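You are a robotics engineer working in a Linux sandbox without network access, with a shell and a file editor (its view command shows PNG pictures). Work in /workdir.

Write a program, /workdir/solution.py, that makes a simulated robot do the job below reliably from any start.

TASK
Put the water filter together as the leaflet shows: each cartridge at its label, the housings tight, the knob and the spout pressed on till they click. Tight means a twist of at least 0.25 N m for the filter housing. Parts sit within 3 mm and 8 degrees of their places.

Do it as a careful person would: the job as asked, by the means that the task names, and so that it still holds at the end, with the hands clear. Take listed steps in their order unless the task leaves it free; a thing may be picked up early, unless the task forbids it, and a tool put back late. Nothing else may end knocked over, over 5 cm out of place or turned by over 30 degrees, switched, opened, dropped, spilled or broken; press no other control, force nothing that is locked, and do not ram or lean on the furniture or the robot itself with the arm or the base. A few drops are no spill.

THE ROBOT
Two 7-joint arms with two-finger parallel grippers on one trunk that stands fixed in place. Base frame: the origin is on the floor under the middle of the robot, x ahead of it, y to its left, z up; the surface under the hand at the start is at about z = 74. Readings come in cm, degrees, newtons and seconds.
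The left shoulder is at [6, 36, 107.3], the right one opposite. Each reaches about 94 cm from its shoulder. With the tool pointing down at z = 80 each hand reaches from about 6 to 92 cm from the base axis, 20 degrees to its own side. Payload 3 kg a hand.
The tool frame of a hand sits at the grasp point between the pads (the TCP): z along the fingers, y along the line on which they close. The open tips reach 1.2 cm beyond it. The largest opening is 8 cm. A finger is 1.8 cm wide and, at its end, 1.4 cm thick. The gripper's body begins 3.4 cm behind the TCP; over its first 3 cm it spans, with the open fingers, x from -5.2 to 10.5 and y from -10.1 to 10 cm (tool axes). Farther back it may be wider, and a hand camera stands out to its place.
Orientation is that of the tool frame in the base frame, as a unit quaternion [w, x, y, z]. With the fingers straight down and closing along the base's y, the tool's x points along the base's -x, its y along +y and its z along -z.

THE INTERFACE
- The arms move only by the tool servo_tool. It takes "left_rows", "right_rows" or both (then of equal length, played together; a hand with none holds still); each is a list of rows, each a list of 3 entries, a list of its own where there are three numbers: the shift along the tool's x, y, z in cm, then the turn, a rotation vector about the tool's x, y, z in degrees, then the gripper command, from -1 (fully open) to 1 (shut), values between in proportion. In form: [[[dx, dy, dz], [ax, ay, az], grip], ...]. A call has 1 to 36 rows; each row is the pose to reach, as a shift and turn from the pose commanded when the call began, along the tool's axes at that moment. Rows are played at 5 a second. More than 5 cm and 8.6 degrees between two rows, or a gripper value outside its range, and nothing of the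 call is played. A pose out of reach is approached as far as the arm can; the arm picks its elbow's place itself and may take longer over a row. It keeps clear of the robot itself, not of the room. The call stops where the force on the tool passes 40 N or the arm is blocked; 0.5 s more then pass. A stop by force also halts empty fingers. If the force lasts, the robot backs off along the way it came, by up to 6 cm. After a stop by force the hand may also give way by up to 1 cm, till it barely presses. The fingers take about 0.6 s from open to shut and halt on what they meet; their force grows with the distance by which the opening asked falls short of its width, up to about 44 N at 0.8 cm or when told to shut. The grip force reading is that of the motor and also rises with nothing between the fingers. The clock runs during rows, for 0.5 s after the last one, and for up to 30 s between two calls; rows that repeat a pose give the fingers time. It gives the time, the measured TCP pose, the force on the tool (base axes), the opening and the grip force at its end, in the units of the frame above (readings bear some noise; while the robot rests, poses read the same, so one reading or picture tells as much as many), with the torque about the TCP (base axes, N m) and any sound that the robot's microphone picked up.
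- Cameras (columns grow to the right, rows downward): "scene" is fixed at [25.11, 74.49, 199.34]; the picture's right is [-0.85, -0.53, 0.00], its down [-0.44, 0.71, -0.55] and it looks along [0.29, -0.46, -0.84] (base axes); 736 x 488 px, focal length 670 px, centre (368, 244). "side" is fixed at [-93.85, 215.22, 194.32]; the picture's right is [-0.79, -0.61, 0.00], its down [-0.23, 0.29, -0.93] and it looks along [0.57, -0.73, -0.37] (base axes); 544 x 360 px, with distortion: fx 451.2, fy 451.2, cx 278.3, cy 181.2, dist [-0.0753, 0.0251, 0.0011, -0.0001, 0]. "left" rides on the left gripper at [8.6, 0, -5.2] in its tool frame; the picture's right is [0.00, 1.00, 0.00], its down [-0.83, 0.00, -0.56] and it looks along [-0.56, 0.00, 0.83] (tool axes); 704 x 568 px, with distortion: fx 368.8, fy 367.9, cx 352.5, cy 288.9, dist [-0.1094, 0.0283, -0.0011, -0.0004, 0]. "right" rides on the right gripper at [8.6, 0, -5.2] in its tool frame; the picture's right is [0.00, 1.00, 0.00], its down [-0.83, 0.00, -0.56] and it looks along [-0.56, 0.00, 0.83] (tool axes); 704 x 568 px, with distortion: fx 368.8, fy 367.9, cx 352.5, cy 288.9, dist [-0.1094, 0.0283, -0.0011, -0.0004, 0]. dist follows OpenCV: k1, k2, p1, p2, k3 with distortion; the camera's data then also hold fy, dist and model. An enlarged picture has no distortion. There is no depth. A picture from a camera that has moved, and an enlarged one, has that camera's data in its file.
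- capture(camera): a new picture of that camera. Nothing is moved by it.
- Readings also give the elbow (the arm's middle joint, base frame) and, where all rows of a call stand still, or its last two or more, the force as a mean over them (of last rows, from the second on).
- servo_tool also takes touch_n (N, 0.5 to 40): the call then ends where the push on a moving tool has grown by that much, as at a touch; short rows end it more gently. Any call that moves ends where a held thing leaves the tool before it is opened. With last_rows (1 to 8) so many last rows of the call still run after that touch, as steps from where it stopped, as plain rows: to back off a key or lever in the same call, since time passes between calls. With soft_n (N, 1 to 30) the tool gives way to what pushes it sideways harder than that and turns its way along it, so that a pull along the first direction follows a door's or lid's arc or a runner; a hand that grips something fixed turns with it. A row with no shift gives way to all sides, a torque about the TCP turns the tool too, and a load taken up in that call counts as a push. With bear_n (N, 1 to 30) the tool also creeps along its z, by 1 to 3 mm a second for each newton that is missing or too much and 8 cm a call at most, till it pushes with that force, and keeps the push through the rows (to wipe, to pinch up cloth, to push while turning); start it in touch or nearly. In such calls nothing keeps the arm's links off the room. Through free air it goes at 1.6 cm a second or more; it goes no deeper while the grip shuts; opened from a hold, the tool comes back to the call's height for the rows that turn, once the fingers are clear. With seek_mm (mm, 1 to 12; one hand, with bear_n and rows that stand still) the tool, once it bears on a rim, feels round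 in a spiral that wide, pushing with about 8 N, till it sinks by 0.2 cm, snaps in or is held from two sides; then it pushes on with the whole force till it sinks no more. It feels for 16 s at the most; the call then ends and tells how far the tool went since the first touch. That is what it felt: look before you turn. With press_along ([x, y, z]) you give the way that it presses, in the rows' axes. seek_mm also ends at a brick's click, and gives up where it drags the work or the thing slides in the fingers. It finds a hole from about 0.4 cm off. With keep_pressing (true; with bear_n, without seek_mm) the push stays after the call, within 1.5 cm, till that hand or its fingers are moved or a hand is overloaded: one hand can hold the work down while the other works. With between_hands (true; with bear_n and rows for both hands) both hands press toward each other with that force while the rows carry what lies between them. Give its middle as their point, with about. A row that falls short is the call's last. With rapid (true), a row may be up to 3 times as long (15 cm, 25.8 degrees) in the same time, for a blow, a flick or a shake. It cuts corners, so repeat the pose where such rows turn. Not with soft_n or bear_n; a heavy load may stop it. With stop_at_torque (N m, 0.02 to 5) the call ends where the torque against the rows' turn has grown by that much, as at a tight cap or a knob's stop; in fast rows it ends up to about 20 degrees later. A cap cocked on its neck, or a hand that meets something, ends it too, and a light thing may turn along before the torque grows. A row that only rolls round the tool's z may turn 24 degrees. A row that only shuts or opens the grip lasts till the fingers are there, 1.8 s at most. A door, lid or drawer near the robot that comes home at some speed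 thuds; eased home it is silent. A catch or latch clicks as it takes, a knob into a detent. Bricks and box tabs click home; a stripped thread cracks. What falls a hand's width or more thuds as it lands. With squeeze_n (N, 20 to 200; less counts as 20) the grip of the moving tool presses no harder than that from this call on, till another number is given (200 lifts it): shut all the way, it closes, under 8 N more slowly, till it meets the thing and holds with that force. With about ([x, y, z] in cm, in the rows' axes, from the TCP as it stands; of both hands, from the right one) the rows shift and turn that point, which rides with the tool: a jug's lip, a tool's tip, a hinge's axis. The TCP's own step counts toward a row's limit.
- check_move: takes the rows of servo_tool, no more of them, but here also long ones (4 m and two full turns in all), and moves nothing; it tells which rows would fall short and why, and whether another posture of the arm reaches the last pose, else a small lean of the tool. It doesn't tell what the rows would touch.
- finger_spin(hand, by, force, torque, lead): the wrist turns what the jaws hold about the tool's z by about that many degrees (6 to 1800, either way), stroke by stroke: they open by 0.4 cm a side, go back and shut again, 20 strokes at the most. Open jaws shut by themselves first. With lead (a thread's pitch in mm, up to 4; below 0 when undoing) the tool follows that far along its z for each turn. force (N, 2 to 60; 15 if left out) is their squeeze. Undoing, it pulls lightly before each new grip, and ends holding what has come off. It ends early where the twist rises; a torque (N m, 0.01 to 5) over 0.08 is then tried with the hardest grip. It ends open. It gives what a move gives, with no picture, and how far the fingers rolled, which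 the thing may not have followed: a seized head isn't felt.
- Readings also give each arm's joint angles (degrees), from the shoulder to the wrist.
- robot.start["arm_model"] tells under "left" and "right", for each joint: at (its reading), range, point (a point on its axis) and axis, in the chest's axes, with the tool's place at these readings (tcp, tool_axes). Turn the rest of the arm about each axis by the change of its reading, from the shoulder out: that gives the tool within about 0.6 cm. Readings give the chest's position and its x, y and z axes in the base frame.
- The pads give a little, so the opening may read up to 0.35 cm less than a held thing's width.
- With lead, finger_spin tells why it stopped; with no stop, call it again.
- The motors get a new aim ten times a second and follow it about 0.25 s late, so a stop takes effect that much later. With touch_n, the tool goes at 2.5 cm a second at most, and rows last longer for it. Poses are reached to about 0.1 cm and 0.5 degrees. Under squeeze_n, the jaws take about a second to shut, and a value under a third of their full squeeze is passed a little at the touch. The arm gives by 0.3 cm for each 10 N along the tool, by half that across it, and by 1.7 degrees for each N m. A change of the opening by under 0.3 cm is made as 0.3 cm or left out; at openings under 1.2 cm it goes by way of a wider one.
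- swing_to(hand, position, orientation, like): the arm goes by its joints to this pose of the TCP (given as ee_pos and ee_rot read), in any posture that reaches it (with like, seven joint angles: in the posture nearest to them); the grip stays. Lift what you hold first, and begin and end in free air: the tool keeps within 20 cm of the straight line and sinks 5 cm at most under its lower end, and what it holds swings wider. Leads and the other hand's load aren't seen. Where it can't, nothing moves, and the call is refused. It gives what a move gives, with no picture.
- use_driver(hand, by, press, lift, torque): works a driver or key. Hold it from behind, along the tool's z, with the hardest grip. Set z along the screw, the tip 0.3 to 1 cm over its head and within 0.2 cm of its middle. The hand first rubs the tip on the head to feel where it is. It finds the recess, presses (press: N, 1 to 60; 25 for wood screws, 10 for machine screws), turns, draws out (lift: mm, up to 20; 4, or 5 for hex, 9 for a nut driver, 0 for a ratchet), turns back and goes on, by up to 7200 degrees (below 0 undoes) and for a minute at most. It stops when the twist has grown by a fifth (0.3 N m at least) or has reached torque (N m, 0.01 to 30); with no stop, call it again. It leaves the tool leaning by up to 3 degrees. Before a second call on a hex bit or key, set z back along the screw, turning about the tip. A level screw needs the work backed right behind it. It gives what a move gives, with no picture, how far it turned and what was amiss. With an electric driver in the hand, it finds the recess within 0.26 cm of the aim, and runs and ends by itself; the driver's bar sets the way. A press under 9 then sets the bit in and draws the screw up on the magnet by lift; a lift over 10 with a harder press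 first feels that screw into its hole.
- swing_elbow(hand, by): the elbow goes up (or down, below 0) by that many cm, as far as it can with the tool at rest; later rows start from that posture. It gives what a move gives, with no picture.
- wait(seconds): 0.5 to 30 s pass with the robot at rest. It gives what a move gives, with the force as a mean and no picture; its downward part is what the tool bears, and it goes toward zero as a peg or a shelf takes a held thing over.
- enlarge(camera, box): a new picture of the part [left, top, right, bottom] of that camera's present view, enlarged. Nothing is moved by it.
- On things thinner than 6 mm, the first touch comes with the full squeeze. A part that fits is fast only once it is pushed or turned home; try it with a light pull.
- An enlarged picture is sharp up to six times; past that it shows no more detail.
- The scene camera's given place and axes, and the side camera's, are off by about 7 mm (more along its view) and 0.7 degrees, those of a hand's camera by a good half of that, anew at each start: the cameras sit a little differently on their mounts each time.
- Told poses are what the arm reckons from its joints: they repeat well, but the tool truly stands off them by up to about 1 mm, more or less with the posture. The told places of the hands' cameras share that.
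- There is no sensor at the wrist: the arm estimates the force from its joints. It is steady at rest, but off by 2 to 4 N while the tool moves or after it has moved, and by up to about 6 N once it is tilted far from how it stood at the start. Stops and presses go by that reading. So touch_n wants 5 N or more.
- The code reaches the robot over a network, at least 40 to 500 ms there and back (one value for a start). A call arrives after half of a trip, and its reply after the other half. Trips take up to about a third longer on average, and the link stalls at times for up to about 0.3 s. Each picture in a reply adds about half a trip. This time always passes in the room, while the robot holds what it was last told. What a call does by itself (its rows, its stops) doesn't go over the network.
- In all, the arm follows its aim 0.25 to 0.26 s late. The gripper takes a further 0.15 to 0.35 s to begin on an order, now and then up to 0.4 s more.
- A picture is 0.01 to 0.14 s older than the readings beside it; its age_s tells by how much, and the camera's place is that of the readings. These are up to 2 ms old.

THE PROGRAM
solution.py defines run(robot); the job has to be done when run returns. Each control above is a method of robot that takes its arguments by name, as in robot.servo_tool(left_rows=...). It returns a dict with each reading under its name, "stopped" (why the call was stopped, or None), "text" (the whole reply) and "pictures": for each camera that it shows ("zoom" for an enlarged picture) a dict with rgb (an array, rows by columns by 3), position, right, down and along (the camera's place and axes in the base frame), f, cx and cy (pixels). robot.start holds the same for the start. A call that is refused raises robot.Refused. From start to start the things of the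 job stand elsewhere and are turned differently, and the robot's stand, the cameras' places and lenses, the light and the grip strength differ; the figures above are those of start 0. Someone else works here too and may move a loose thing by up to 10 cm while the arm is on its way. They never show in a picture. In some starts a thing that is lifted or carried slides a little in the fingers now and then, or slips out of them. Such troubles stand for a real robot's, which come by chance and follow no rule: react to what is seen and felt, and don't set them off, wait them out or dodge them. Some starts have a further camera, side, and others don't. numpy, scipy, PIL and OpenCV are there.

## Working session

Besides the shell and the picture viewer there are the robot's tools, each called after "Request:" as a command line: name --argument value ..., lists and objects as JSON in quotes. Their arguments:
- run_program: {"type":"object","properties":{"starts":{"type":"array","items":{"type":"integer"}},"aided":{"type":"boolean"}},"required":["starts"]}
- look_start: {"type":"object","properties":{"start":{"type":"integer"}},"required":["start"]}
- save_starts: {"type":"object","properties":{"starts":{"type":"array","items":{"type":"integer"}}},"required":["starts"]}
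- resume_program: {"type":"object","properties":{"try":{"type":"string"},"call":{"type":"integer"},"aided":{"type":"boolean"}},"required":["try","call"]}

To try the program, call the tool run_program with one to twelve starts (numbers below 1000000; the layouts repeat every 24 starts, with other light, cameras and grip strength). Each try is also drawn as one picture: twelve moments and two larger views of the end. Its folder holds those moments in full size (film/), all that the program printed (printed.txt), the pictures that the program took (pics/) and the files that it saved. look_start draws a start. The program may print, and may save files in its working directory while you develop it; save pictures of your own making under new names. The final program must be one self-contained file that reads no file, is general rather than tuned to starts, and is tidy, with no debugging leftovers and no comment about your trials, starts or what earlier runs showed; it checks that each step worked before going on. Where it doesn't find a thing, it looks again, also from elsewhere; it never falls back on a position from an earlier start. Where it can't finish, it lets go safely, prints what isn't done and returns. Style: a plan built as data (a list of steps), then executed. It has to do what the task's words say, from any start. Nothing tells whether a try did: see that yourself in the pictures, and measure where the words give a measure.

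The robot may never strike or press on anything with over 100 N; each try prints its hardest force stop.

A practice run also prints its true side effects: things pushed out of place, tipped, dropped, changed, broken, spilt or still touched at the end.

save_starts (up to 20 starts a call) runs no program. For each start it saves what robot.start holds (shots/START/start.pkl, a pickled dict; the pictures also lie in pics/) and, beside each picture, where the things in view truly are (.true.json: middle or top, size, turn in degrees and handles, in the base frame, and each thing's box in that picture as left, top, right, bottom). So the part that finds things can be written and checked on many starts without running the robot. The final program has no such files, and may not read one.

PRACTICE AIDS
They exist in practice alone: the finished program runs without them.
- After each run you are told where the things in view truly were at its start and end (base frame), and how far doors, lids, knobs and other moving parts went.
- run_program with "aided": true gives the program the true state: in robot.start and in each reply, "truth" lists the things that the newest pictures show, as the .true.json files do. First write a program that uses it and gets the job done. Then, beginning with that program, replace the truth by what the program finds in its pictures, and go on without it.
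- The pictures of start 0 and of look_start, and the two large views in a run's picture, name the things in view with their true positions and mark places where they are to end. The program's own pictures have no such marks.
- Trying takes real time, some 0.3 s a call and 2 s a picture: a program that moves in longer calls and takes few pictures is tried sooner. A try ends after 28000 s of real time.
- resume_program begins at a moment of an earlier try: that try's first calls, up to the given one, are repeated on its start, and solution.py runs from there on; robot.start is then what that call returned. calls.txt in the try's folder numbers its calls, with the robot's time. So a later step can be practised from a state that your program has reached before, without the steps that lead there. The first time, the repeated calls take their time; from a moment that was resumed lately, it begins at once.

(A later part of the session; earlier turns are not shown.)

Request:
run_program --starts '[12,13,14,15,16,17,18,19,20,21,22,23]' --aided false

```text
start 12: the program ran to its end; ended at 1725 s after 756 calls; force stops 1, the hardest at 40 N; side effects: none; picture: runs/037_start12/film.png
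truly, at the start (base frame, cm): filter base middle [72.2, -6.0, 77.1], turned -92.0 degrees; housing seal middle [65.6, 36.0, 76.3], turned -86.0 degrees; sediment cartridge middle [78.2, 30.3, 79.9], turned 12.0 degrees; housing seal middle [66.2, 27.6, 76.3], turned -86.0 degrees; carbon cartridge middle [80.6, 18.1, 79.9], turned -142.0 degrees; housing seal middle [66.8, 19.1, 76.3], turned -86.0 degrees; mineral cartridge middle [87.2, 36.6, 75.9], turned 94.0 degrees; spout collar middle [59.9, -11.9, 74.7], turned 160.0 degrees; filter housing middle [76.0, -27.3, 78.0], turned 58.0 degrees; filter housing middle [78.6, -38.4, 80.8], turned -92.0 degrees; filter housing middle [81.1, -62.6, 76.9], turned 107.0 degrees; flow knob middle [59.2, -35.0, 75.1], turned -96.0 degrees; swivel spout middle [67.1, -45.5, 83.2], turned -92.0 degrees; cartridge board middle [71.2, 27.9, 75.2], turned -86.0 degrees
truly, at the end (base frame, cm): filter base middle [71.9, -6.0, 77.1], turned -94.0 degrees; housing seal middle [72.7, 5.9, 77.7], turned -119.0 degrees; sediment cartridge middle [72.8, 5.9, 82.2], turned 30.0 degrees; housing seal middle [72.1, -2.6, 77.7], turned -90.0 degrees; carbon cartridge middle [72.2, -2.6, 82.2], turned -131.0 degrees; housing seal middle [71.6, -11.0, 77.7], turned -68.0 degrees; mineral cartridge middle [71.7, -11.0, 82.2], turned 117.0 degrees; spout collar middle [68.3, -18.4, 78.2], turned 159.0 degrees; filter housing middle [72.2, -2.5, 83.5], turned 127.0 degrees; filter housing middle [72.8, 6.0, 83.5], turned 75.0 degrees; filter housing middle [71.6, -11.0, 83.5], turned 39.0 degrees; flow knob middle [74.7, -18.7, 78.6], turned -163.0 degrees; swivel spout middle [64.8, -18.1, 85.6], turned -94.0 degrees

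start 13: the program ran to its end; ended at 2005 s after 983 calls; force stops 1, the hardest at 40 N; side effects: none; picture: runs/037_start13/film.png
truly, at the start (base frame, cm): filter base middle [63.7, -5.1, 77.1], turned -91.0 degrees; housing seal middle [62.4, 33.5, 76.3], turned -90.0 degrees; sediment cartridge middle [75.1, 22.9, 79.9], turned -9.0 degrees; housing seal middle [62.4, 25.0, 76.3], turned -90.0 degrees; carbon cartridge middle [74.2, 13.2, 79.9], turned -91.0 degrees; housing seal middle [62.4, 16.5, 76.3], turned -90.0 degrees; mineral cartridge middle [81.0, 26.2, 78.7], turned -5.0 degrees; spout collar middle [52.8, -21.9, 74.7], turned 3.0 degrees; filter housing middle [82.9, -31.5, 76.9], turned -129.0 degrees; filter housing middle [82.0, -41.3, 77.6], turned 32.0 degrees; filter housing middle [72.0, -54.2, 76.9], turned 135.0 degrees; flow knob middle [65.5, -28.9, 76.3], turned -107.0 degrees; swivel spout middle [63.6, -44.2, 83.2], turned -88.0 degrees; cartridge board middle [67.4, 25.0, 75.2], turned -90.0 degrees; housing board middle [69.1, -36.5, 76.3], turned -88.0 degrees; water filter leaflet middle [91.0, -4.2, 87.3], turned -88.0 degrees
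truly, at the end (base frame, cm): filter base middle [63.4, -5.3, 77.1], turned -94.0 degrees; housing seal middle [64.1, 6.7, 77.7], turned -49.0 degrees; sediment cartridge middle [64.1, 6.6, 82.2], turned -42.0 degrees; housing seal middle [63.6, -1.8, 77.7], turned -112.0 degrees; carbon cartridge middle [63.6, -1.8, 82.2], turned -94.0 degrees; housing seal middle [63.0, -10.2, 77.7], turned -93.0 degrees; mineral cartridge middle [63.0, -10.3, 82.2], turned 0.0 degrees; spout collar middle [59.8, -17.6, 78.2], turned 43.0 degrees; filter housing middle [63.6, -1.8, 83.5], turned 75.0 degrees; filter housing middle [63.0, -10.3, 83.5], turned -128.0 degrees; filter housing middle [64.2, 6.6, 83.5], turned -19.0 degrees; flow knob middle [66.1, -18.0, 78.6], turned -102.0 degrees; swivel spout middle [56.2, -17.4, 85.6], turned -93.0 degrees
housing tight on neck 1: the right hand has no free way to [45.  1. 82.]
housing tight on neck 3: the fingers met something on their way to the housing
housing tight on neck 3: the housing is not where it was
housing tight on neck 3: the housing is not where it was

start 14: the program ran to its end; ended at 2788 s after 1492 calls; force stops 0; side effects: none; picture: runs/037_start14/film.png
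truly, at the start (base frame, cm): filter base middle [72.3, -11.4, 77.1], turned -103.0 degrees; housing seal middle [66.1, 29.8, 76.3], turned -94.0 degrees; sediment cartridge middle [79.8, 19.5, 79.9], turned 125.0 degrees; housing seal middle [65.5, 21.4, 76.3], turned -94.0 degrees; carbon cartridge middle [72.4, 16.3, 79.9], turned -94.0 degrees; housing seal middle [64.9, 12.9, 76.3], turned -94.0 degrees; mineral cartridge middle [77.6, 34.7, 78.7], turned 88.0 degrees; spout collar middle [61.2, -55.0, 74.7], turned 65.0 degrees; filter housing middle [79.3, -34.4, 80.8], turned -91.0 degrees; filter housing middle [78.4, -47.3, 78.1], turned 86.0 degrees; filter housing middle [82.7, -64.6, 76.9], turned -75.0 degrees; flow knob middle [60.7, -33.4, 75.4], turned 89.0 degrees; swivel spout middle [67.8, -50.5, 83.2], turned -91.0 degrees; cartridge board middle [70.5, 21.0, 75.2], turned -94.0 degrees; housing board middle [73.7, -43.1, 76.3], turned -91.0 degrees
truly, at the end (base frame, cm): filter base middle [71.9, -11.4, 77.1], turned -106.0 degrees; housing seal middle [72.9, -8.1, 77.7], turned -26.0 degrees; sediment cartridge middle [75.2, 0.1, 82.2], turned 109.0 degrees; housing seal middle [75.2, 0.1, 77.7], turned -144.0 degrees; carbon cartridge middle [72.9, -8.1, 82.2], turned -177.0 degrees; housing seal middle [70.6, -16.2, 77.7], turned -117.0 degrees; mineral cartridge middle [70.6, -16.2, 82.2], turned 4.0 degrees; spout collar middle [65.7, -22.7, 78.2], turned 92.0 degrees; filter housing middle [75.2, 0.1, 83.5], turned 65.0 degrees; filter housing middle [72.9, -8.0, 83.5], turned 141.0 degrees; filter housing middle [70.5, -16.2, 83.5], turned 15.0 degrees; flow knob middle [71.9, -24.4, 78.6], turned -161.0 degrees; swivel spout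 middle [62.3, -21.7, 85.6], turned -105.0 degrees
seal round neck 2: the seal is not where it was
collar over the socket: the base is not where it was
collar over the socket: the base is not where it was
collar over the socket: the base is not where it was
collar over the socket: the base is not where it was
collar over the socket: the base is not where it was
collar over the socket: the base is not where it was
collar over the socket: the base is not where it was
collar over the socket: the base is not where it was

start 15: the program ran to its end; ended at 1505 s after 800 calls; force stops 0; side effects: none; picture: runs/037_start15/film.png
truly, at the start (base frame, cm): filter base middle [63.8, -7.0, 77.1], turned -97.0 degrees; housing seal middle [64.1, 34.2, 76.3], turned -92.0 degrees; sediment cartridge middle [74.2, 17.9, 79.9], turned 1.0 degrees; housing seal middle [63.7, 25.7, 76.3], turned -92.0 degrees; carbon cartridge middle [76.3, 10.1, 78.7], turned -92.0 degrees; housing seal middle [63.4, 17.2, 76.3], turned -92.0 degrees; mineral cartridge middle [75.5, 43.5, 75.9], turned -2.0 degrees; spout collar middle [58.7, -51.2, 75.4], turned -2.0 degrees; filter housing middle [74.1, -29.9, 80.8], turned -92.0 degrees; filter housing middle [75.6, -41.0, 78.1], turned -74.0 degrees; filter housing middle [71.5, -53.6, 77.6], turned -98.0 degrees; flow knob middle [52.9, -27.5, 75.1], turned -132.0 degrees; swivel spout middle [62.2, -45.9, 83.2], turned -92.0 degrees; cartridge board middle [68.7, 25.5, 75.2], turned -92.0 degrees; housing board middle [68.3, -38.6, 76.3], turned -92.0 degrees; water filter leaflet middle [92.0, -7.6, 87.3], turned -90.0 degrees
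truly, at the end (base frame, cm): filter base middle [63.4, -7.0, 77.1], turned -101.0 degrees; housing seal middle [65.7, 4.7, 77.7], turned -143.0 degrees; sediment cartridge middle [65.6, 4.7, 82.2], turned -10.0 degrees; housing seal middle [64.0, -3.6, 77.7], turned -96.0 degrees; carbon cartridge middle [64.0, -3.6, 82.2], turned -95.0 degrees; housing seal middle [62.5, -11.9, 77.7], turned -110.0 degrees; mineral cartridge middle [62.5, -11.9, 82.2], turned 121.0 degrees; spout collar middle [58.2, -18.8, 78.2], turned -130.0 degrees; filter housing middle [65.6, 4.7, 83.5], turned 68.0 degrees; filter housing middle [64.0, -3.6, 83.5], turned 96.0 degrees; filter housing middle [62.4, -11.9, 83.5], turned -141.0 degrees; flow knob middle [64.5, -20.0, 78.6], turned -90.0 degrees; swivel spout middle [54.8, -18.1, 85.6], turned -102.0 degrees
collar over the socket: the base is not where it was

start 16: the program ran to its end; ended at 1834 s after 998 calls; force stops 0; side effects: none; picture: runs/037_start16/film.png
truly, at the start (base frame, cm): filter base middle [66.4, -1.5, 77.1], turned -90.0 degrees; housing seal middle [62.1, 41.1, 76.3], turned -89.0 degrees; sediment cartridge middle [80.2, 27.6, 78.7], turned -31.0 degrees; housing seal middle [62.2, 32.6, 76.3], turned -89.0 degrees; carbon cartridge middle [74.6, 21.1, 79.9], turned -91.0 degrees; housing seal middle [62.4, 24.1, 76.3], turned -89.0 degrees; mineral cartridge middle [70.4, 33.7, 79.9], turned 151.0 degrees; spout collar middle [53.0, -36.4, 74.7], turned 137.0 degrees; filter housing middle [69.9, -24.2, 78.1], turned -19.0 degrees; filter housing middle [77.5, -32.7, 78.0], turned 21.0 degrees; filter housing middle [71.3, -56.8, 76.9], turned -119.0 degrees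; flow knob middle [59.5, -24.7, 76.3], turned 43.0 degrees; swivel spout middle [62.2, -41.2, 83.2], turned -89.0 degrees; cartridge board middle [67.2, 32.7, 75.2], turned -89.0 degrees; housing board middle [67.9, -33.5, 76.3], turned -89.0 degrees
truly, at the end (base frame, cm): filter base middle [49.9, 0.0, 77.1], turned 176.0 degrees; housing seal middle [53.3, -0.3, 77.7], turned 147.0 degrees; sediment cartridge middle [61.9, -0.9, 82.2], turned -133.0 degrees; housing seal middle [61.7, -0.9, 77.7], turned 171.0 degrees; carbon cartridge middle [53.4, -0.3, 82.2], turned -178.0 degrees; housing seal middle [44.9, 0.5, 77.7], turned 175.0 degrees; mineral cartridge middle [44.9, 0.4, 82.2], turned 57.0 degrees; spout collar middle [52.7, -36.3, 74.7], turned 140.0 degrees; filter housing middle [61.8, -0.9, 83.5], turned -50.0 degrees; filter housing middle [44.9, 0.4, 84.0], turned -146.0 degrees; filter housing middle [53.3, -0.2, 83.5], turned -159.0 degrees; flow knob middle [58.6, -20.7, 76.3], turned 33.0 degrees; swivel spout middle [58.6, -37.5, 83.2], turned -95.0 degrees
housing tight on neck 2: the housing is not where it was
housing tight on neck 3: the housing sits cocked on its neck
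housing tight on neck 3: the base is not where it was
housing tight on neck 3: the base is not where it was
housing tight on neck 3: the base is not where it was
housing tight on neck 3: the base is not where it was
housing tight on neck 3: the base is not where it was
housing tight on neck 3: the base is not where it was
housing tight on neck 3: the base is not where it was
housing tight on neck 3: the base is not where it was
housing tight on neck 3: the base is not where it was
housing tight on neck 3: the base is not where it was
Not done: housing tight on neck 3; knob clicked on its stem; collar over the socket; spout clicked into the socket

start 17: the program ran to its end; ended at 2141 s after 1036 calls; force stops 1, the hardest at 40 N; side effects: none; picture: runs/037_start17/film.png
truly, at the start (base frame, cm): filter base middle [66.9, 0.0, 77.1], turned -92.0 degrees; housing seal middle [62.4, 38.5, 76.3], turned -90.0 degrees; sediment cartridge middle [79.7, 36.1, 78.7], turned 120.0 degrees; housing seal middle [62.4, 30.0, 76.3], turned -90.0 degrees; carbon cartridge middle [75.1, 21.9, 79.9], turned 167.0 degrees; housing seal middle [62.4, 21.5, 76.3], turned -90.0 degrees; mineral cartridge middle [65.7, 46.5, 78.7], turned 175.0 degrees; spout collar middle [63.3, -45.5, 75.4], turned 152.0 degrees; filter housing middle [74.2, -24.3, 78.0], turned 158.0 degrees; filter housing middle [76.2, -35.7, 78.0], turned -162.0 degrees; filter housing middle [72.1, -44.7, 77.9], turned 1.0 degrees; flow knob middle [55.3, -26.1, 75.4], turned 96.0 degrees; swivel spout middle [62.8, -39.9, 83.2], turned -87.0 degrees; cartridge board middle [67.4, 30.0, 75.2], turned -90.0 degrees; housing board middle [68.2, -32.1, 76.3], turned -87.0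 degrees; water filter leaflet middle [91.4, 1.1, 87.3], turned -89.0 degrees
truly, at the end (base frame, cm): filter base middle [66.6, 0.1, 77.1], turned -95.0 degrees; housing seal middle [66.2, -4.8, 77.7], turned -132.0 degrees; sediment cartridge middle [67.6, 12.1, 82.2], turned 115.0 degrees; housing seal middle [66.8, 3.6, 77.7], turned -117.0 degrees; carbon cartridge middle [66.9, 3.6, 82.2], turned 112.0 degrees; housing seal middle [67.6, 12.0, 77.7], turned -91.0 degrees; mineral cartridge middle [66.2, -4.8, 82.2], turned 170.0 degrees; spout collar middle [62.7, -12.1, 78.2], turned -12.0 degrees; filter housing middle [67.6, 12.1, 83.5], turned 103.0 degrees; filter housing middle [66.9, 3.6, 83.5], turned 57.0 degrees; filter housing middle [66.2, -4.9, 83.5], turned 115.0 degrees; flow knob middle [69.1, -12.6, 78.6], turned 50.0 degrees; swivel spout middle [59.2, -12.0, 85.6], turned -92.0 degrees
seal round neck 3: the seal does not sit at its place
seal round neck 1: the seal is not where it was
collar over the socket: the right hand was stopped on its way: stopped in row 4 (right hand): the held thing left the tool; the commanded pose is now the measured one

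start 18: the program ran to its end; ended at 3840 s after 1321 calls; force stops 1, the hardest at 40 N; side effects: none; picture: runs/037_start18/film.png
truly, at the start (base frame, cm): filter base middle [66.4, -1.5, 77.1], turned -90.0 degrees; housing seal middle [62.3, 40.4, 76.3], turned -90.0 degrees; sediment cartridge middle [83.7, 25.7, 75.9], turned 90.0 degrees; housing seal middle [62.3, 31.9, 76.3], turned -90.0 degrees; carbon cartridge middle [70.4, 21.0, 79.9], turned 162.0 degrees; housing seal middle [62.3, 23.4, 76.3], turned -90.0 degrees; mineral cartridge middle [82.3, 35.2, 78.7], turned 156.0 degrees; spout collar middle [54.8, -24.7, 74.7], turned -159.0 degrees; filter housing middle [68.8, -22.3, 78.1], turned 176.0 degrees; filter housing middle [75.1, -32.5, 78.1], turned 83.0 degrees; filter housing middle [76.3, -49.8, 76.9], turned 174.0 degrees; flow knob middle [63.1, -30.6, 76.3], turned -69.0 degrees; swivel spout middle [61.6, -40.5, 83.2], turned -90.0 degrees; housing board middle [67.4, -33.0, 76.3], turned -90.0 degrees; cartridge board middle [67.3, 31.9, 75.2], turned -90.0 degrees; water filter leaflet middle [89.7, -0.5, 87.3], turned -91.0 degrees
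truly, at the end (base frame, cm): filter base middle [66.2, -1.4, 77.1], turned -91.0 degrees; housing seal middle [66.6, 10.6, 77.7], turned -125.0 degrees; sediment cartridge middle [66.4, 10.6, 82.2], turned -102.0 degrees; housing seal middle [66.0, -6.4, 77.7], turned -112.0 degrees; carbon cartridge middle [66.2, 2.1, 82.2], turned 154.0 degrees; housing seal middle [66.2, 2.0, 77.7], turned 129.0 degrees; mineral cartridge middle [66.1, -6.4, 82.2], turned 155.0 degrees; spout collar middle [63.0, -13.8, 78.2], turned -125.0 degrees; filter housing middle [66.3, 2.1, 83.5], turned 161.0 degrees; filter housing middle [66.5, 10.6, 83.5], turned 104.0 degrees; filter housing middle [66.0, -6.4, 83.5], turned 105.0 degrees; flow knob middle [69.5, -13.9, 78.6], turned -119.0 degrees; swivel spout middle [59.6, -13.8, 85.6], turned -91.0 degrees
seal round neck 1: the seal does not sit at its place
housing tight on neck 2: the housing does not get tight
housing tight on neck 2: the housing does not get tight
housing tight on neck 2: the housing does not get tight
housing tight on neck 2: the housing does not get tight
housing tight on neck 2: the housing does not get tight
housing tight on neck 2: the housing does not get tight
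housing tight on neck 2: the housing does not get tight
collar over the socket: the collar is not where it was

start 19: the program ran to its end; ended at 2568 s after 1504 calls; force stops 2, the hardest at 40 N; side effects: none; picture: runs/037_start19/film.png
truly, at the start (base frame, cm): filter base middle [66.4, -0.2, 77.1], turned -93.0 degrees; housing seal middle [62.2, 40.8, 76.3], turned -92.0 degrees; sediment cartridge middle [76.2, 31.9, 79.9], turned 97.0 degrees; housing seal middle [62.0, 32.3, 76.3], turned -92.0 degrees; carbon cartridge middle [75.6, 25.0, 79.9], turned 51.0 degrees; housing seal middle [61.7, 23.8, 76.3], turned -92.0 degrees; mineral cartridge middle [71.6, 46.4, 78.7], turned 13.0 degrees; spout collar middle [60.7, -35.1, 75.9], turned 0.0 degrees; filter housing middle [72.9, -24.2, 80.8], turned -90.0 degrees; filter housing middle [72.8, -34.6, 78.1], turned -116.0 degrees; filter housing middle [66.8, -51.6, 76.9], turned -127.0 degrees; flow knob middle [53.9, -30.9, 75.1], turned -68.0 degrees; swivel spout middle [61.6, -40.5, 83.2], turned -90.0 degrees; cartridge board middle [67.0, 32.1, 75.2], turned -92.0 degrees; housing board middle [67.4, -33.0, 76.3], turned -90.0 degrees
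truly, at the end (base frame, cm): filter base middle [66.0, -0.1, 77.1], turned -94.0 degrees; housing seal middle [66.8, 11.8, 77.7], turned -50.0 degrees; sediment cartridge middle [66.8, 11.8, 82.2], turned 56.0 degrees; housing seal middle [66.2, 3.3, 77.7], turned -134.0 degrees; carbon cartridge middle [66.2, 3.4, 82.2], turned 47.0 degrees; housing seal middle [65.6, -5.1, 77.7], turned -71.0 degrees; mineral cartridge middle [65.8, -5.2, 82.2], turned 10.0 degrees; spout collar middle [60.6, -35.3, 75.9], turned -3.0 degrees; filter housing middle [66.8, 11.8, 83.5], turned 77.0 degrees; filter housing middle [66.3, 3.4, 83.5], turned -6.0 degrees; filter housing middle [65.7, -5.1, 83.5], turned -123.0 degrees; flow knob middle [68.8, -12.8, 78.6], turned -59.0 degrees; swivel spout middle [61.6, -40.5, 83.2], turned -90.0 degrees
collar over the socket: the base is not where it was
collar over the socket: the base is not where it was
collar over the socket: the base is not where it was
collar over the socket: the base is not where it was
collar over the socket: the base is not where it was
collar over the socket: the base is not where it was
collar over the socket: the base is not where it was
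collar over the socket: the base is not where it was
collar over the socket: the base is not where it was
collar over the socket: the base is not where it was
collar over the socket: the base is not where it was
collar over the socket: the base is not where it was
Not done: collar over the socket; spout clicked into the socket

start 20: the program ran to its end; ended at 1476 s after 796 calls; force stops 0; side effects: none; picture: runs/037_start20/film.png
truly, at the start (base frame, cm): filter base middle [70.0, 3.1, 77.1], turned -84.0 degrees; housing seal middle [64.4, 44.9, 76.3], turned -83.0 degrees; sediment cartridge middle [79.9, 39.2, 79.9], turned -106.0 degrees; housing seal middle [65.5, 36.5, 76.3], turned -83.0 degrees; carbon cartridge middle [79.4, 26.9, 79.9], turned -104.0 degrees; housing seal middle [66.6, 28.1, 76.3], turned -83.0 degrees; mineral cartridge middle [77.5, 48.3, 79.9], turned -48.0 degrees; spout collar middle [86.3, -27.3, 74.7], turned 147.0 degrees; filter housing middle [74.3, -21.9, 78.1], turned -10.0 degrees; filter housing middle [74.8, -32.7, 78.1], turned -51.0 degrees; filter housing middle [81.0, -44.3, 76.8], turned -61.0 degrees; flow knob middle [58.0, -22.0, 75.4], turned -102.0 degrees; swivel spout middle [64.5, -36.4, 83.2], turned -93.0 degrees; housing board middle [70.7, -29.2, 76.3], turned -93.0 degrees; cartridge board middle [70.5, 37.2, 75.2], turned -83.0 degrees
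truly, at the end (base frame, cm): filter base middle [69.8, 3.2, 77.1], turned -87.0 degrees; housing seal middle [69.2, 15.1, 77.7], turned -108.0 degrees; sediment cartridge middle [69.1, 15.1, 82.2], turned -73.0 degrees; housing seal middle [69.6, 6.6, 77.7], turned -87.0 degrees; carbon cartridge middle [69.6, 6.6, 82.2], turned -101.0 degrees; housing seal middle [70.0, -1.8, 77.7], turned -91.0 degrees; mineral cartridge middle [70.1, -1.8, 82.2], turned -44.0 degrees; spout collar middle [67.7, -9.5, 78.2], turned -113.0 degrees; filter housing middle [69.1, 15.1, 83.5], turned 176.0 degrees; filter housing middle [69.6, 6.7, 83.5], turned 22.0 degrees; filter housing middle [70.0, -1.8, 83.5], turned 104.0 degrees; flow knob middle [74.0, -9.1, 78.6], turned -95.0 degrees; swivel spout middle [64.1, -9.7, 85.6], turned -86.0 degrees
knob clicked on its stem: the base is not where it was

start 21: the program ran to its end; ended at 1854 s after 930 calls; force stops 0; side effects: none; picture: runs/037_start21/film.png
truly, at the start (base frame, cm): filter base middle [72.3, -2.2, 77.1], turned -93.0 degrees; housing seal middle [64.8, 39.0, 76.3], turned -86.0 degrees; sediment cartridge middle [86.9, 33.5, 78.7], turned -148.0 degrees; housing seal middle [65.5, 30.5, 76.3], turned -86.0 degrees; carbon cartridge middle [85.4, 26.8, 78.7], turned -112.0 degrees; housing seal middle [66.1, 22.0, 76.3], turned -86.0 degrees; mineral cartridge middle [85.8, 42.8, 78.7], turned 135.0 degrees; spout collar middle [76.6, -41.3, 75.9], turned -135.0 degrees; filter housing middle [76.9, -24.6, 80.8], turned -90.0 degrees; filter housing middle [91.0, -29.3, 76.9], turned -162.0 degrees; filter housing middle [68.5, -59.1, 76.9], turned 90.0 degrees; flow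 knob middle [58.4, -21.6, 75.4], turned -94.0 degrees; swivel spout middle [65.7, -41.0, 83.2], turned -90.0 degrees; cartridge board middle [70.4, 30.9, 75.2], turned -86.0 degrees; housing board middle [71.5, -33.5, 76.3], turned -90.0 degrees
truly, at the end (base frame, cm): filter base middle [72.2, -2.1, 77.1], turned -94.0 degrees; housing seal middle [73.0, 9.8, 77.7], turned -114.0 degrees; sediment cartridge middle [73.0, 9.8, 82.2], turned -76.0 degrees; housing seal middle [72.4, 1.3, 77.7], turned -91.0 degrees; carbon cartridge middle [72.4, 1.3, 82.2], turned -72.0 degrees; housing seal middle [71.9, -7.1, 77.7], turned -99.0 degrees; mineral cartridge middle [71.8, -7.1, 82.2], turned 146.0 degrees; spout collar middle [76.6, -41.3, 75.9], turned -135.0 degrees; filter housing middle [72.4, 1.3, 83.5], turned 65.0 degrees; filter housing middle [73.0, 9.8, 83.5], turned -53.0 degrees; filter housing middle [68.5, -59.1, 76.9], turned 90.0 degrees; flow knob middle [58.4, -21.6, 75.4], turned -94.0 degrees; swivel spout middle [65.7, -41.0, 83.2], turned -89.0 degrees
housing tight on neck 1: the right hand has no free way to [48. -1. 81.]
housing tight on neck 3: no part for it can be taken
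housing tight on neck 3: no part for it can be taken
housing tight on neck 3: no part for it can be taken
housing tight on neck 3: no part for it can be taken
housing tight on neck 3: no part for it can be taken
housing tight on neck 3: no part for it can be taken
housing tight on neck 3: no part for it can be taken
housing tight on neck 3: no part for it can be taken
housing tight on neck 3: no part for it can be taken
housing tight on neck 3: no part for it can be taken
housing tight on neck 3: no part for it can be taken
Not done: housing tight on neck 3; knob clicked on its stem; collar over the socket; spout clicked into the socket

start 22: the program ran to its end; ended at 1964 s after 860 calls; force stops 0; side effects: none; picture: runs/037_start22/film.png
truly, at the start (base frame, cm): filter base middle [68.9, 4.1, 77.1], turned -88.0 degrees; housing seal middle [61.8, 44.1, 76.3], turned -91.0 degrees; sediment cartridge middle [69.7, 41.4, 79.9], turned 16.0 degrees; housing seal middle [61.7, 35.6, 76.3], turned -91.0 degrees; carbon cartridge middle [84.0, 26.3, 75.9], turned -92.0 degrees; housing seal middle [61.6, 27.1, 76.3], turned -91.0 degrees; mineral cartridge middle [82.3, 43.9, 78.7], turned -25.0 degrees; spout collar middle [61.6, -39.4, 75.9], turned 99.0 degrees; filter housing middle [69.8, -19.0, 78.0], turned 172.0 degrees; filter housing middle [71.4, -28.8, 80.8], turned -97.0 degrees; filter housing middle [86.2, -48.0, 76.9], turned 129.0 degrees; flow knob middle [59.3, -15.8, 76.3], turned -114.0 degrees; swivel spout middle [59.3, -35.0, 83.2], turned -96.0 degrees; cartridge board middle [66.7, 35.6, 75.2], turned -91.0 degrees; housing board middle [66.0, -28.2, 76.3], turned -97.0 degrees
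truly, at the end (base frame, cm): filter base middle [68.5, 4.0, 77.1], turned -91.0 degrees; housing seal middle [68.7, 15.9, 77.7], turned -55.0 degrees; sediment cartridge middle [68.6, 16.0, 82.2], turned 15.0 degrees; housing seal middle [68.4, 7.5, 77.7], turned -136.0 degrees; carbon cartridge middle [68.6, 7.5, 82.2], turned 32.0 degrees; housing seal middle [68.4, -1.0, 77.7], turned -59.0 degrees; mineral cartridge middle [68.5, -1.0, 82.2], turned -24.0 degrees; spout collar middle [65.6, -8.4, 78.2], turned 111.0 degrees; filter housing middle [68.6, 16.0, 83.5], turned 168.0 degrees; filter housing middle [68.5, 7.5, 83.5], turned 48.0 degrees; filter housing middle [68.4, -1.0, 83.5], turned 149.0 degrees; flow knob middle [72.0, -8.5, 78.6], turned -137.0 degrees; swivel spout middle [62.1, -8.5, 85.6], turned -89.0 degrees; cartridge board middle [66.7, 35.6, 75.2], turned -91.0 degrees
seal round neck 1: the seal does not sit at its place
housing tight on neck 1: the housing is not where it was

start 23: the program ran to its end; ended at 1435 s after 782 calls; force stops 0; side effects: none; picture: runs/037_start23/film.png
truly, at the start (base frame, cm): filter base middle [67.8, 4.4, 77.1], turned -89.0 degrees; housing seal middle [61.9, 44.6, 76.3], turned -93.0 degrees; sediment cartridge middle [80.3, 40.2, 78.7], turned 112.0 degrees; housing seal middle [61.5, 36.1, 76.3], turned -93.0 degrees; carbon cartridge middle [73.2, 32.5, 79.9], turned -81.0 degrees; housing seal middle [61.0, 27.6, 76.3], turned -93.0 degrees; mineral cartridge middle [71.7, 46.7, 79.9], turned 64.0 degrees; spout collar middle [81.4, -30.5, 74.7], turned -168.0 degrees; filter housing middle [72.9, -19.2, 80.8], turned -90.0 degrees; filter housing middle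 [72.9, -28.0, 80.8], turned -90.0 degrees; filter housing middle [65.5, -45.4, 77.4], turned -145.0 degrees; flow knob middle [55.2, -15.4, 75.1], turned 17.0 degrees; swivel spout middle [61.6, -35.5, 83.2], turned -90.0 degrees; housing board middle [67.4, -28.0, 76.3], turned -90.0 degrees; cartridge board middle [66.4, 35.8, 75.2], turned -93.0 degrees
truly, at the end (base frame, cm): filter base middle [67.4, 4.3, 77.1], turned -92.0 degrees; housing seal middle [67.8, 16.2, 77.7], turned -57.0 degrees; sediment cartridge middle [67.8, 16.2, 82.2], turned -54.0 degrees; housing seal middle [67.5, 7.7, 77.7], turned -73.0 degrees; carbon cartridge middle [67.4, 7.8, 82.2], turned -83.0 degrees; housing seal middle [67.2, -0.7, 77.7], turned -73.0 degrees; mineral cartridge middle [67.2, -0.7, 82.2], turned 62.0 degrees; spout collar middle [64.1, -8.1, 78.2], turned -161.0 degrees; filter housing middle [67.5, 7.8, 83.5], turned 86.0 degrees; filter housing middle [67.2, -0.7, 83.5], turned 64.0 degrees; filter housing middle [67.8, 16.3, 83.5], turned 14.0 degrees; flow knob middle [70.5, -8.4, 78.6], turned -3.0 degrees; swivel spout middle [60.6, -8.0, 85.6], turned -92.0 degrees; cartridge board middle [66.4, 35.8, 75.2], turned -93.0 degrees
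housing tight on neck 1: no part for it can be taken
housing tight on neck 1: no part for it can be taken
housing tight on neck 1: no part for it can be taken
```

```bash
cd /workdir && for s in 12 13 14 15 16 17 18 19 20 21 22 23; do echo -n "$s: "; tail -1 runs/037_start$s/log.txt; done; for s in 14 15 19 20; do echo == $s; grep -B3 '!!!.*base is not' runs/037_start$s/log.txt | grep "track_base\|see_held\|!!!" | sed 's/  */ /g' | cut -c1-170 | head -12; done
```

```text
12:  1724 c756  END real 4681 cpu 166
13:  2004 c983  END real 5466 cpu 308
14:  2788 c1492 END real 6686 cpu 416
15:  1505 c800  END real 4474 cpu 200
16:  1834 c998  END real 5364 cpu 297
17:  2141 c1036 END real 5885 cpu 348
18:  3840 c1321 END real 10971 cpu 380
19:  2568 c1504 END real 6553 cpu 361
20:  1476 c796  END real 4527 cpu 180
21:  1854 c930  END real 4725 cpu 353
22:  1964 c860  END real 5269 cpu 256
23:  1435 c782  END real 4589 cpu 205
== 14
 1793 c878 see_held collar [878] share 0.67 moved [-0.06 -0. -0.03] [-0. 0.85 0. ] est tilt 1.1 yaw 29.0
 1793 c878 fit track_base base [878] share 0.52 moved [0.06 0.13 0. ] [ 0. 0. -0.05] at [ 71.96 -10.92 77.5 ] yaw -106.0
 1793 c878 fit track_base base [878] share 0.51 moved [-0. 0.07 0. ] [0. 0. 1.08] at [ 71.96 -10.92 77.5 ] yaw -106.0
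 1793 c878 !!! collar over the socket: the base is not where it was
 1904 c947 see_held collar [947] share 0.63 moved [-0.04 -0. -0.03] [-0. 0.62 0. ] est tilt 0.8 yaw 28.7
 1904 c947 fit track_base base [947] share 0.51 moved [0. 0.1 0. ] [ 0. 0. -0.08] at [ 71.92 -10.94 77.5 ] yaw -106.0
 1904 c947 fit track_base base [947] share 0.51 moved [-0.01 -0.08 0. ] [0. 0. 0.62] at [ 71.92 -10.94 77.5 ] yaw -106.0
 1904 c947 !!! collar over the socket: the base is not where it was
 2012 c1014 see_held collar [1014] share 0.67 moved [ 0.01 -0. -0.03] [-0. 0.81 0. ] est tilt 0.8 yaw 29.0
 2012 c1014 fit track_base base [1014] share 0.44 moved [0.03 0.04 0. ] [-0. 0. -0.06] at [ 71.96 -10.95 77.5 ] yaw -106.0
 2012 c1014 fit track_base base [1014] share 0.44 moved [0.03 0.14 0. ] [-0. 0. 0.67] at [ 71.96 -10.95 77.5 ] yaw -106.0
 2012 c1014 !!! collar over the socket: the base is not where it was
== 15
 1282 c670 see_held collar [670] share 0.69 moved [-0.04 0.03 0.04] [-0. -0.84 -0. ] est tilt 0.6 yaw -131.4
 1282 c670 fit track_base base [670] share 0.54 moved [-0.02 0. -0. ] [-0. 0. 0.06] at [63.33 -6.99 77.5 ] yaw -101.0
 1282 c670 fit track_base base [670] share 0.54 moved [ 0.11 0.06 -0. ] [-0. 0. -0.62] at [63.33 -6.98 77.5 ] yaw -101.0
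 1282 c670 !!! collar over the socket: the base is not where it was
== 19
 1223 c640 see_held collar [640] share 0.59 moved [0.08 0. 0.04] [ 0. 0.56 -0. ] est tilt 0.5 yaw 168.7
 1223 c640 fit track_base base [640] share 0.52 moved [ 0.07 -0.06 -0. ] [-0. -0. -0.29] at [65.96 -0.23 77.5 ] yaw -94.0
 1223 c640 fit track_base base [640] share 0.53 moved [-0.04 0.11 -0. ] [-0. -0. 1.12] at [65.96 -0.24 77.5 ] yaw -94.1
 1223 c640 !!! collar over the socket: the base is not where it was
 1341 c716 see_held collar [716] share 0.57 moved [ 0.05 -0. -0.02] [-0. -0.04 0. ] est tilt 0.1 yaw 167.9
 1341 c716 fit track_base base [716] share 0.52 moved [ 0.01 -0.05 -0. ] [-0. -0. 0.24] at [65.96 -0.25 77.5 ] yaw -94.0
 1341 c716 fit track_base base [716] share 0.53 moved [-0.18 0.17 -0. ] [-0. -0. 1.75] at [65.97 -0.26 77.5 ] yaw -94.1
 1341 c716 !!! collar over the socket: the base is not where it was
 1463 c793 see_held collar [793] share 0.58 moved [-0.01 -0. 0.04] [ 0. 3.15 -0. ] est tilt 3.3 yaw 168.0
 1463 c793 fit track_base base [793] share 0.52 moved [ 0.01 -0.05 -0. ] [-0. -0. 0.21] at [65.97 -0.23 77.5 ] yaw -94.0
 1463 c793 fit track_base base [793] share 0.53 moved [-0.17 0.19 -0. ] [-0. -0. 2.23] at [65.98 -0.26 77.5 ] yaw -94.2
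 1463 c793 !!! collar over the socket: the base is not where it was
== 20
 1201 c625 see_held knob [625] share 0.74 moved [0.02 0. 0. ] [-0. -1.37 0. ] est tilt 0.9 yaw -19.3
 1201 c625 fit track_base base [625] share 0.39 moved [ 0.03 -0.06 0. ] [ 0. -0. 0.19] at [69.79 3.12 77.5 ] yaw -86.7
 1201 c625 fit track_base base [625] share 0.53 moved [ 0.18 0.28 -0. ] [ 0. -0. 0.67] at [70.33 3.07 77.5 ] yaw -89.4
 1201 c625 !!! knob clicked on its stem: the base is not where it was
```

```bash
cd /workdir && cat m.py | head -20; ls runs/037_start14/d0878* runs/037_start19/d0640* runs/037_start20/d0625* runs/037_start15/d0670*; python m.py v/a.jpg 2 700 runs/037_start14/d0878_track_base*.jpg runs/037_start19/d0640_track_base*.jpg runs/037_start20/d0625_track_base*.jpg runs/037_start15/d0670_track_base*.jpg; cat exp/live.py
```

```text
import sys
from PIL import Image
def montage(files,out,cols,w):
    ims=[Image.open(f).convert('RGB') for f in files]
    h=max(int(i.height*w/i.width) for i in ims)
    M=Image.new('RGB',(cols*w,((len(ims)+cols-1)//cols)*h))
    for k,i in enumerate(ims):
        M.paste(i.resize((w,int(i.height*w/i.width)),Image.LANCZOS),((k%cols)*w,(k//cols)*h))
    M.save(out)
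if __name__=='__main__':
    montage(sys.argv[4:],sys.argv[1],int(sys.argv[2]),int(sys.argv[3]))
runs/037_start14/d0878_held_collar.jpg
runs/037_start14/d0878_track_base_base.jpg
runs/037_start15/d0670_held_collar.jpg
runs/037_start15/d0670_track_base_base.jpg
runs/037_start19/d0640_held_collar.jpg
runs/037_start19/d0640_track_base_base.jpg
runs/037_start20/d0625_held_knob.jpg
runs/037_start20/d0625_track_base_base.jpg
import sys,glob,pickle; sys.path.insert(0,'/workdir')
from lib import *
from data import sheet
np.set_printoptions(precision=2,suppress=True,linewidth=190)
K={k.name:k for k in [HOUSING,KNOB,COLLAR,SEAL,BASE,ROOM,LEAFLET,SEAL_BOARD,SPOUT_BOARD,SPOUT]+CARTRIDGES}
NAMES={'housing':'filter housing','knob':'flow knob','collar':'spout collar','seal':'housing seal','spout':'swivel spout'}
class A: remount=Arm.remount
class Run:
    def __init__(s,name):
        s.d=glob.glob('/workdir/runs/'+name)[0]; M=pickle.load(open(s.d+'/meta.pkl','rb'))
        F=sorted(glob.glob(s.d+'/pics/*_zoom.png'),key=lambda f:int(f.split('/')[-1].split('_')[0]))[-len(M):]
        for m,f in zip(M,F): m['file']=f
        s.M={m['call']:m for m in M}; s.mount={m['hand']:m['mount'] for m in M}
    def view(s,c):
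        m=s.M[c]; a=A(); a.name=m['hand']; a.remount(s.mount[a.name]); a.white=m['white']; a.pose=Pose(*m['pose']); a.width=m['width']
        a.held=m['held'] and Thing(K[m['held'][0]],Pose(*m['held'][1]))
        p,R=m['told']; rgb=np.ascontiguousarray(cv2.imread(m['file'])[:,:,::-1])
        v=View(dict(right=R[:,0],down=R[:,1],along=R[:,2],position=p,f=m['f'],cx=m['middle'][0]+.5,cy=m['middle'][1]+.5,rgb=rgb),a); v.raw=rgb; v.meta=m; v.number=c; return v
    def scene(s,c):
        m=s.M[c]; sc=Scene(); sc.fixtures={K[n]:Pose(*p) for n,p in m['fixtures'].items()}
        sc.loose=[Thing(K[n],Pose(*p)) for n,p in m['loose']]; sc.fitted=[Thing(K[n],Pose(*p)) for n,p in m['fitted']]; return sc
def crop(v,items,R,n=600,c=None):
    c=items[0][1].p if c is None else c; q=v.project(c); r=R*v.focal/length(c-v.pose.p); k=r/(n/2); T=np.array([[k,0,q[0]-r],[0,k,q[1]-r]])
    im=cv2.warpAffine(v.raw,T,(n,n),flags=cv2.WARP_INVERSE_MAP|cv2.INTER_CUBIC); im=np.clip(im*(200/np.percentile(im,98)),0,255).astype('u1')
    for kind,pose in items:
        for p in (v.project(pose.place(kind.outline(pose.local(v.pose.p))[0]))-q+r)/k:
            if abs(p).max()<5000: cv2.circle(im,(int(p[0]*16),int(p[1]*16)),22,(255,0,255),-1,cv2.LINE_AA,4)
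    cv2.putText(im,str(v.number),(5,22),0,.7,(255,255,0),2)
    return im
```

View /workdir/v/a.jpg

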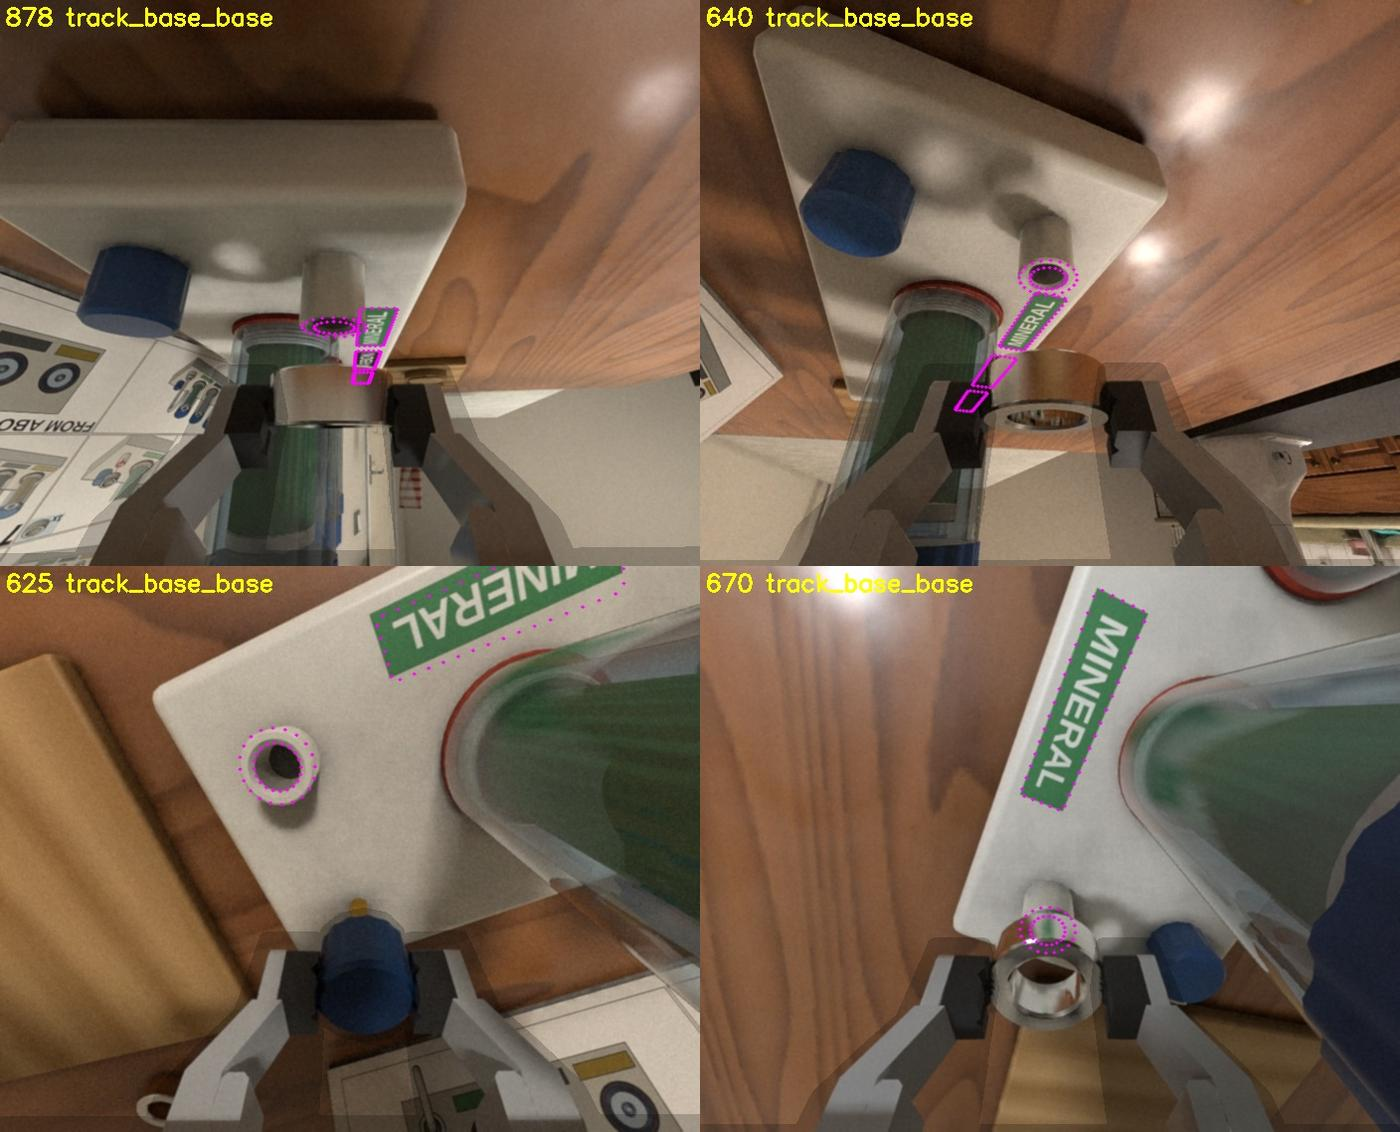

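```bash
cd /workdir && grep -n '!!!\|=====' runs/037_start16/log.txt | sed 's/  */ /g' | cut -c1-120 | head -8; c=$(grep 'cocked' runs/037_start16/log.txt | awk '{print substr($2,2)}'); awk -v a=$((c-32)) -v b=$((c+8)) '{c=substr($2,2)+0; if(c>=a && c<=b) print}' runs/037_start16/log.txt | grep -v swing_ | sed 's/  */ /g' | cut -c1-330
```

```text
1: 0 c0 ===== seal round neck 3 real 0 cpu 1
152: 456 c310 ===== cartridge at label 1 real 1393 cpu 91
202: 611 c415 ===== housing tight on neck 1 real 1827 cpu 102
237: 817 c490 !!! housing tight on neck 2: the housing is not where it was
314: 1341 c658 !!! housing tight on neck 3: the housing sits cocked on its neck
321: 1397 c706 !!! housing tight on neck 3: the base is not where it was
331: 1449 c740 !!! housing tight on neck 3: the base is not where it was
340: 1499 c773 !!! housing tight on neck 3: the base is not where it was
 1130 c629 track housing [45.02 0.07 79.62] tilt 0 1.2s
 1130 c629 move fit 3 right housing [45.02 0.07 79.62] cost 0.1 pick[tw 0 lean 0] put[tw -1 lean 0] [65.75 -6.41 88.83] 0.4s
 1136 c632 fit confirm housing [632] share 0.56 moved [-0.01 -0.01 0. ] [-0. 0. -0.] at [45.01 0.06 79.62] 
 1139 c633 servo r {'touch_n': 9} [45.03 0.04 85.7 ] F [0.3, -0.8, -1.1] w 7.18 gf 0.1 
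 1141 c634 servo r {'touch_n': 7} [45.01 0.08 84.26] F [0.0, -1.0, -0.4] w 7.18 gf 0.0 
 1142 c635 servo r {'squeeze_n': 40} [45.01 0.08 84.26] F [0.0, -0.7, -0.4] w 5.74 gf 37.4 
 1143 c636 wait r {'seconds': 0.5} [45.01 0.08 84.26] F [0.1, -0.9, -0.4] w 5.74 gf 37.6 
 1149 c640 see_held housing [640] share 0.66 moved [-0.09 -0.01 -0.05] [ 0. -0.05 -0. ] est tilt 0.3 yaw -1.6
 1149 c640 fit track_base base [640] share 0.89 moved [ 0.03 0.01 -0. ] [-0. -0. -0.01] at [65.9 -1.4 77.5] yaw -91.3
 1152 c642 see_held housing [642] share 0.75 moved [-0.12 0. 0.04] [ 0. -0.55 -0. ] est tilt 0.8 yaw -1.6
 1152 c642 fit track_base base [642] share 0.88 moved [ 0.08 0. -0. ] [-0. -0. -0.09] at [65.98 -1.4 77.5 ] yaw -91.4
 1160 c645 servo r {'touch_n': 6} [65.74 -6.38 88.88] F [1.3, -1.5, -0.5] w 5.74 gf 36.8 stopped in row 26 (right hand): the force on the tool changed by as much as was asked; the
 1160 c646 see_held housing [646] share 0.67 moved [ 0.15 0.01 -0.08] [-0. -0.01 -0. ] est tilt 0.2 yaw -1.6
 1178 c647 servo r {'bear_n': 8, 'seek_mm': 4, 'press_along': [-0.01, 0.0, 1.0]} [65.73 -6.43 88.9 ] F [-6.3, -4.8, 9.5] w 5.74 gf 37.0 the right tool went since the first touch: [-0.02, -0.06, -0.01]
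 1179 c648 servo r {'touch_n': 6} [65.73 -6.43 88.9 ] F [-3.6, -3.8, 2.5] w 5.74 gf 36.7 stopped in row 2 (right hand): the force on the tool changed by as much as was asked; the 
 1179 c649 see_held housing [649] share 0.69 moved [ 0.06 -0.05 0.03] [ 0. 1.08 -0. ] est tilt 0.4 yaw 0.6
 1197 c650 servo r {'bear_n': 8, 'seek_mm': 4, 'press_along': [0.01, -0.0, 1.0]} [65.8 -6.57 88.89] F [5.1, -2.9, 4.1] w 5.74 gf 37.0 the right tool went since the first touch: [0.07, -0.13, -0.01]
 1198 c651 servo r {'touch_n': 6} [65.81 -6.57 88.89] F [-0.3, -1.3, -0.3] w 5.74 gf 36.9 stopped in row 2 (right hand): the force on the tool changed by as much as was asked; the 
 1251 c652 finge r {'hand': 'right', 'by': 720, 'force': 25, 'torque': 0.4, 'lead': 3} [65.91 -6.59 88.33] F [0.4, -0.3, 0.4] w 7.25 gf 0.0 fingers rolled: 720.0
 1279 c653 finge r {'hand': 'right', 'by': 720, 'force': 25, 'torque': 0.4, 'lead': 3} [65.84 -6.53 88.2 ] F [0.1, 0.2, -1.3] w 7.25 gf 0.0 the twist at the wrist rose to the torque asked for fingers rolled: 181.0
 1334 c654 finge r {'hand': 'right', 'by': -720, 'force': 35, 'torque': 0.8, 'lead': -3} [65.74 -6.58 88.82] F [-0.1, -2.0, -0.6] w 7.22 gf 0.0 fingers rolled: -720.0
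 1336 c655 servo r {'squeeze_n': 40} [65.73 -6.56 88.82] F [0.1, -1.7, -0.5] w 5.74 gf 37.0 
 1337 c656 wait r {'seconds': 0.5} [65.73 -6.56 88.82] F [0.3, -2.1, -0.7] w 5.74 gf 36.9 
 1338 c657 servo r {'touch_n': 12} [65.72 -6.68 88.83] F [-2.2, -4.4, 0.1] w 5.74 gf 36.7 stopped in row 2 (right hand): the force on the tool changed by as much as was asked; the 
 1341 c658 !!! housing tight on neck 3: the housing sits cocked on its neck
 1348 c662 servo r {'touch_n': 6} [44.87 0.33 88.99] F [-2.4, -0.1, -10.6] w 5.66 gf 34.8 stopped in row 3 (right hand): the force on the tool changed by as much as was asked; the 
```

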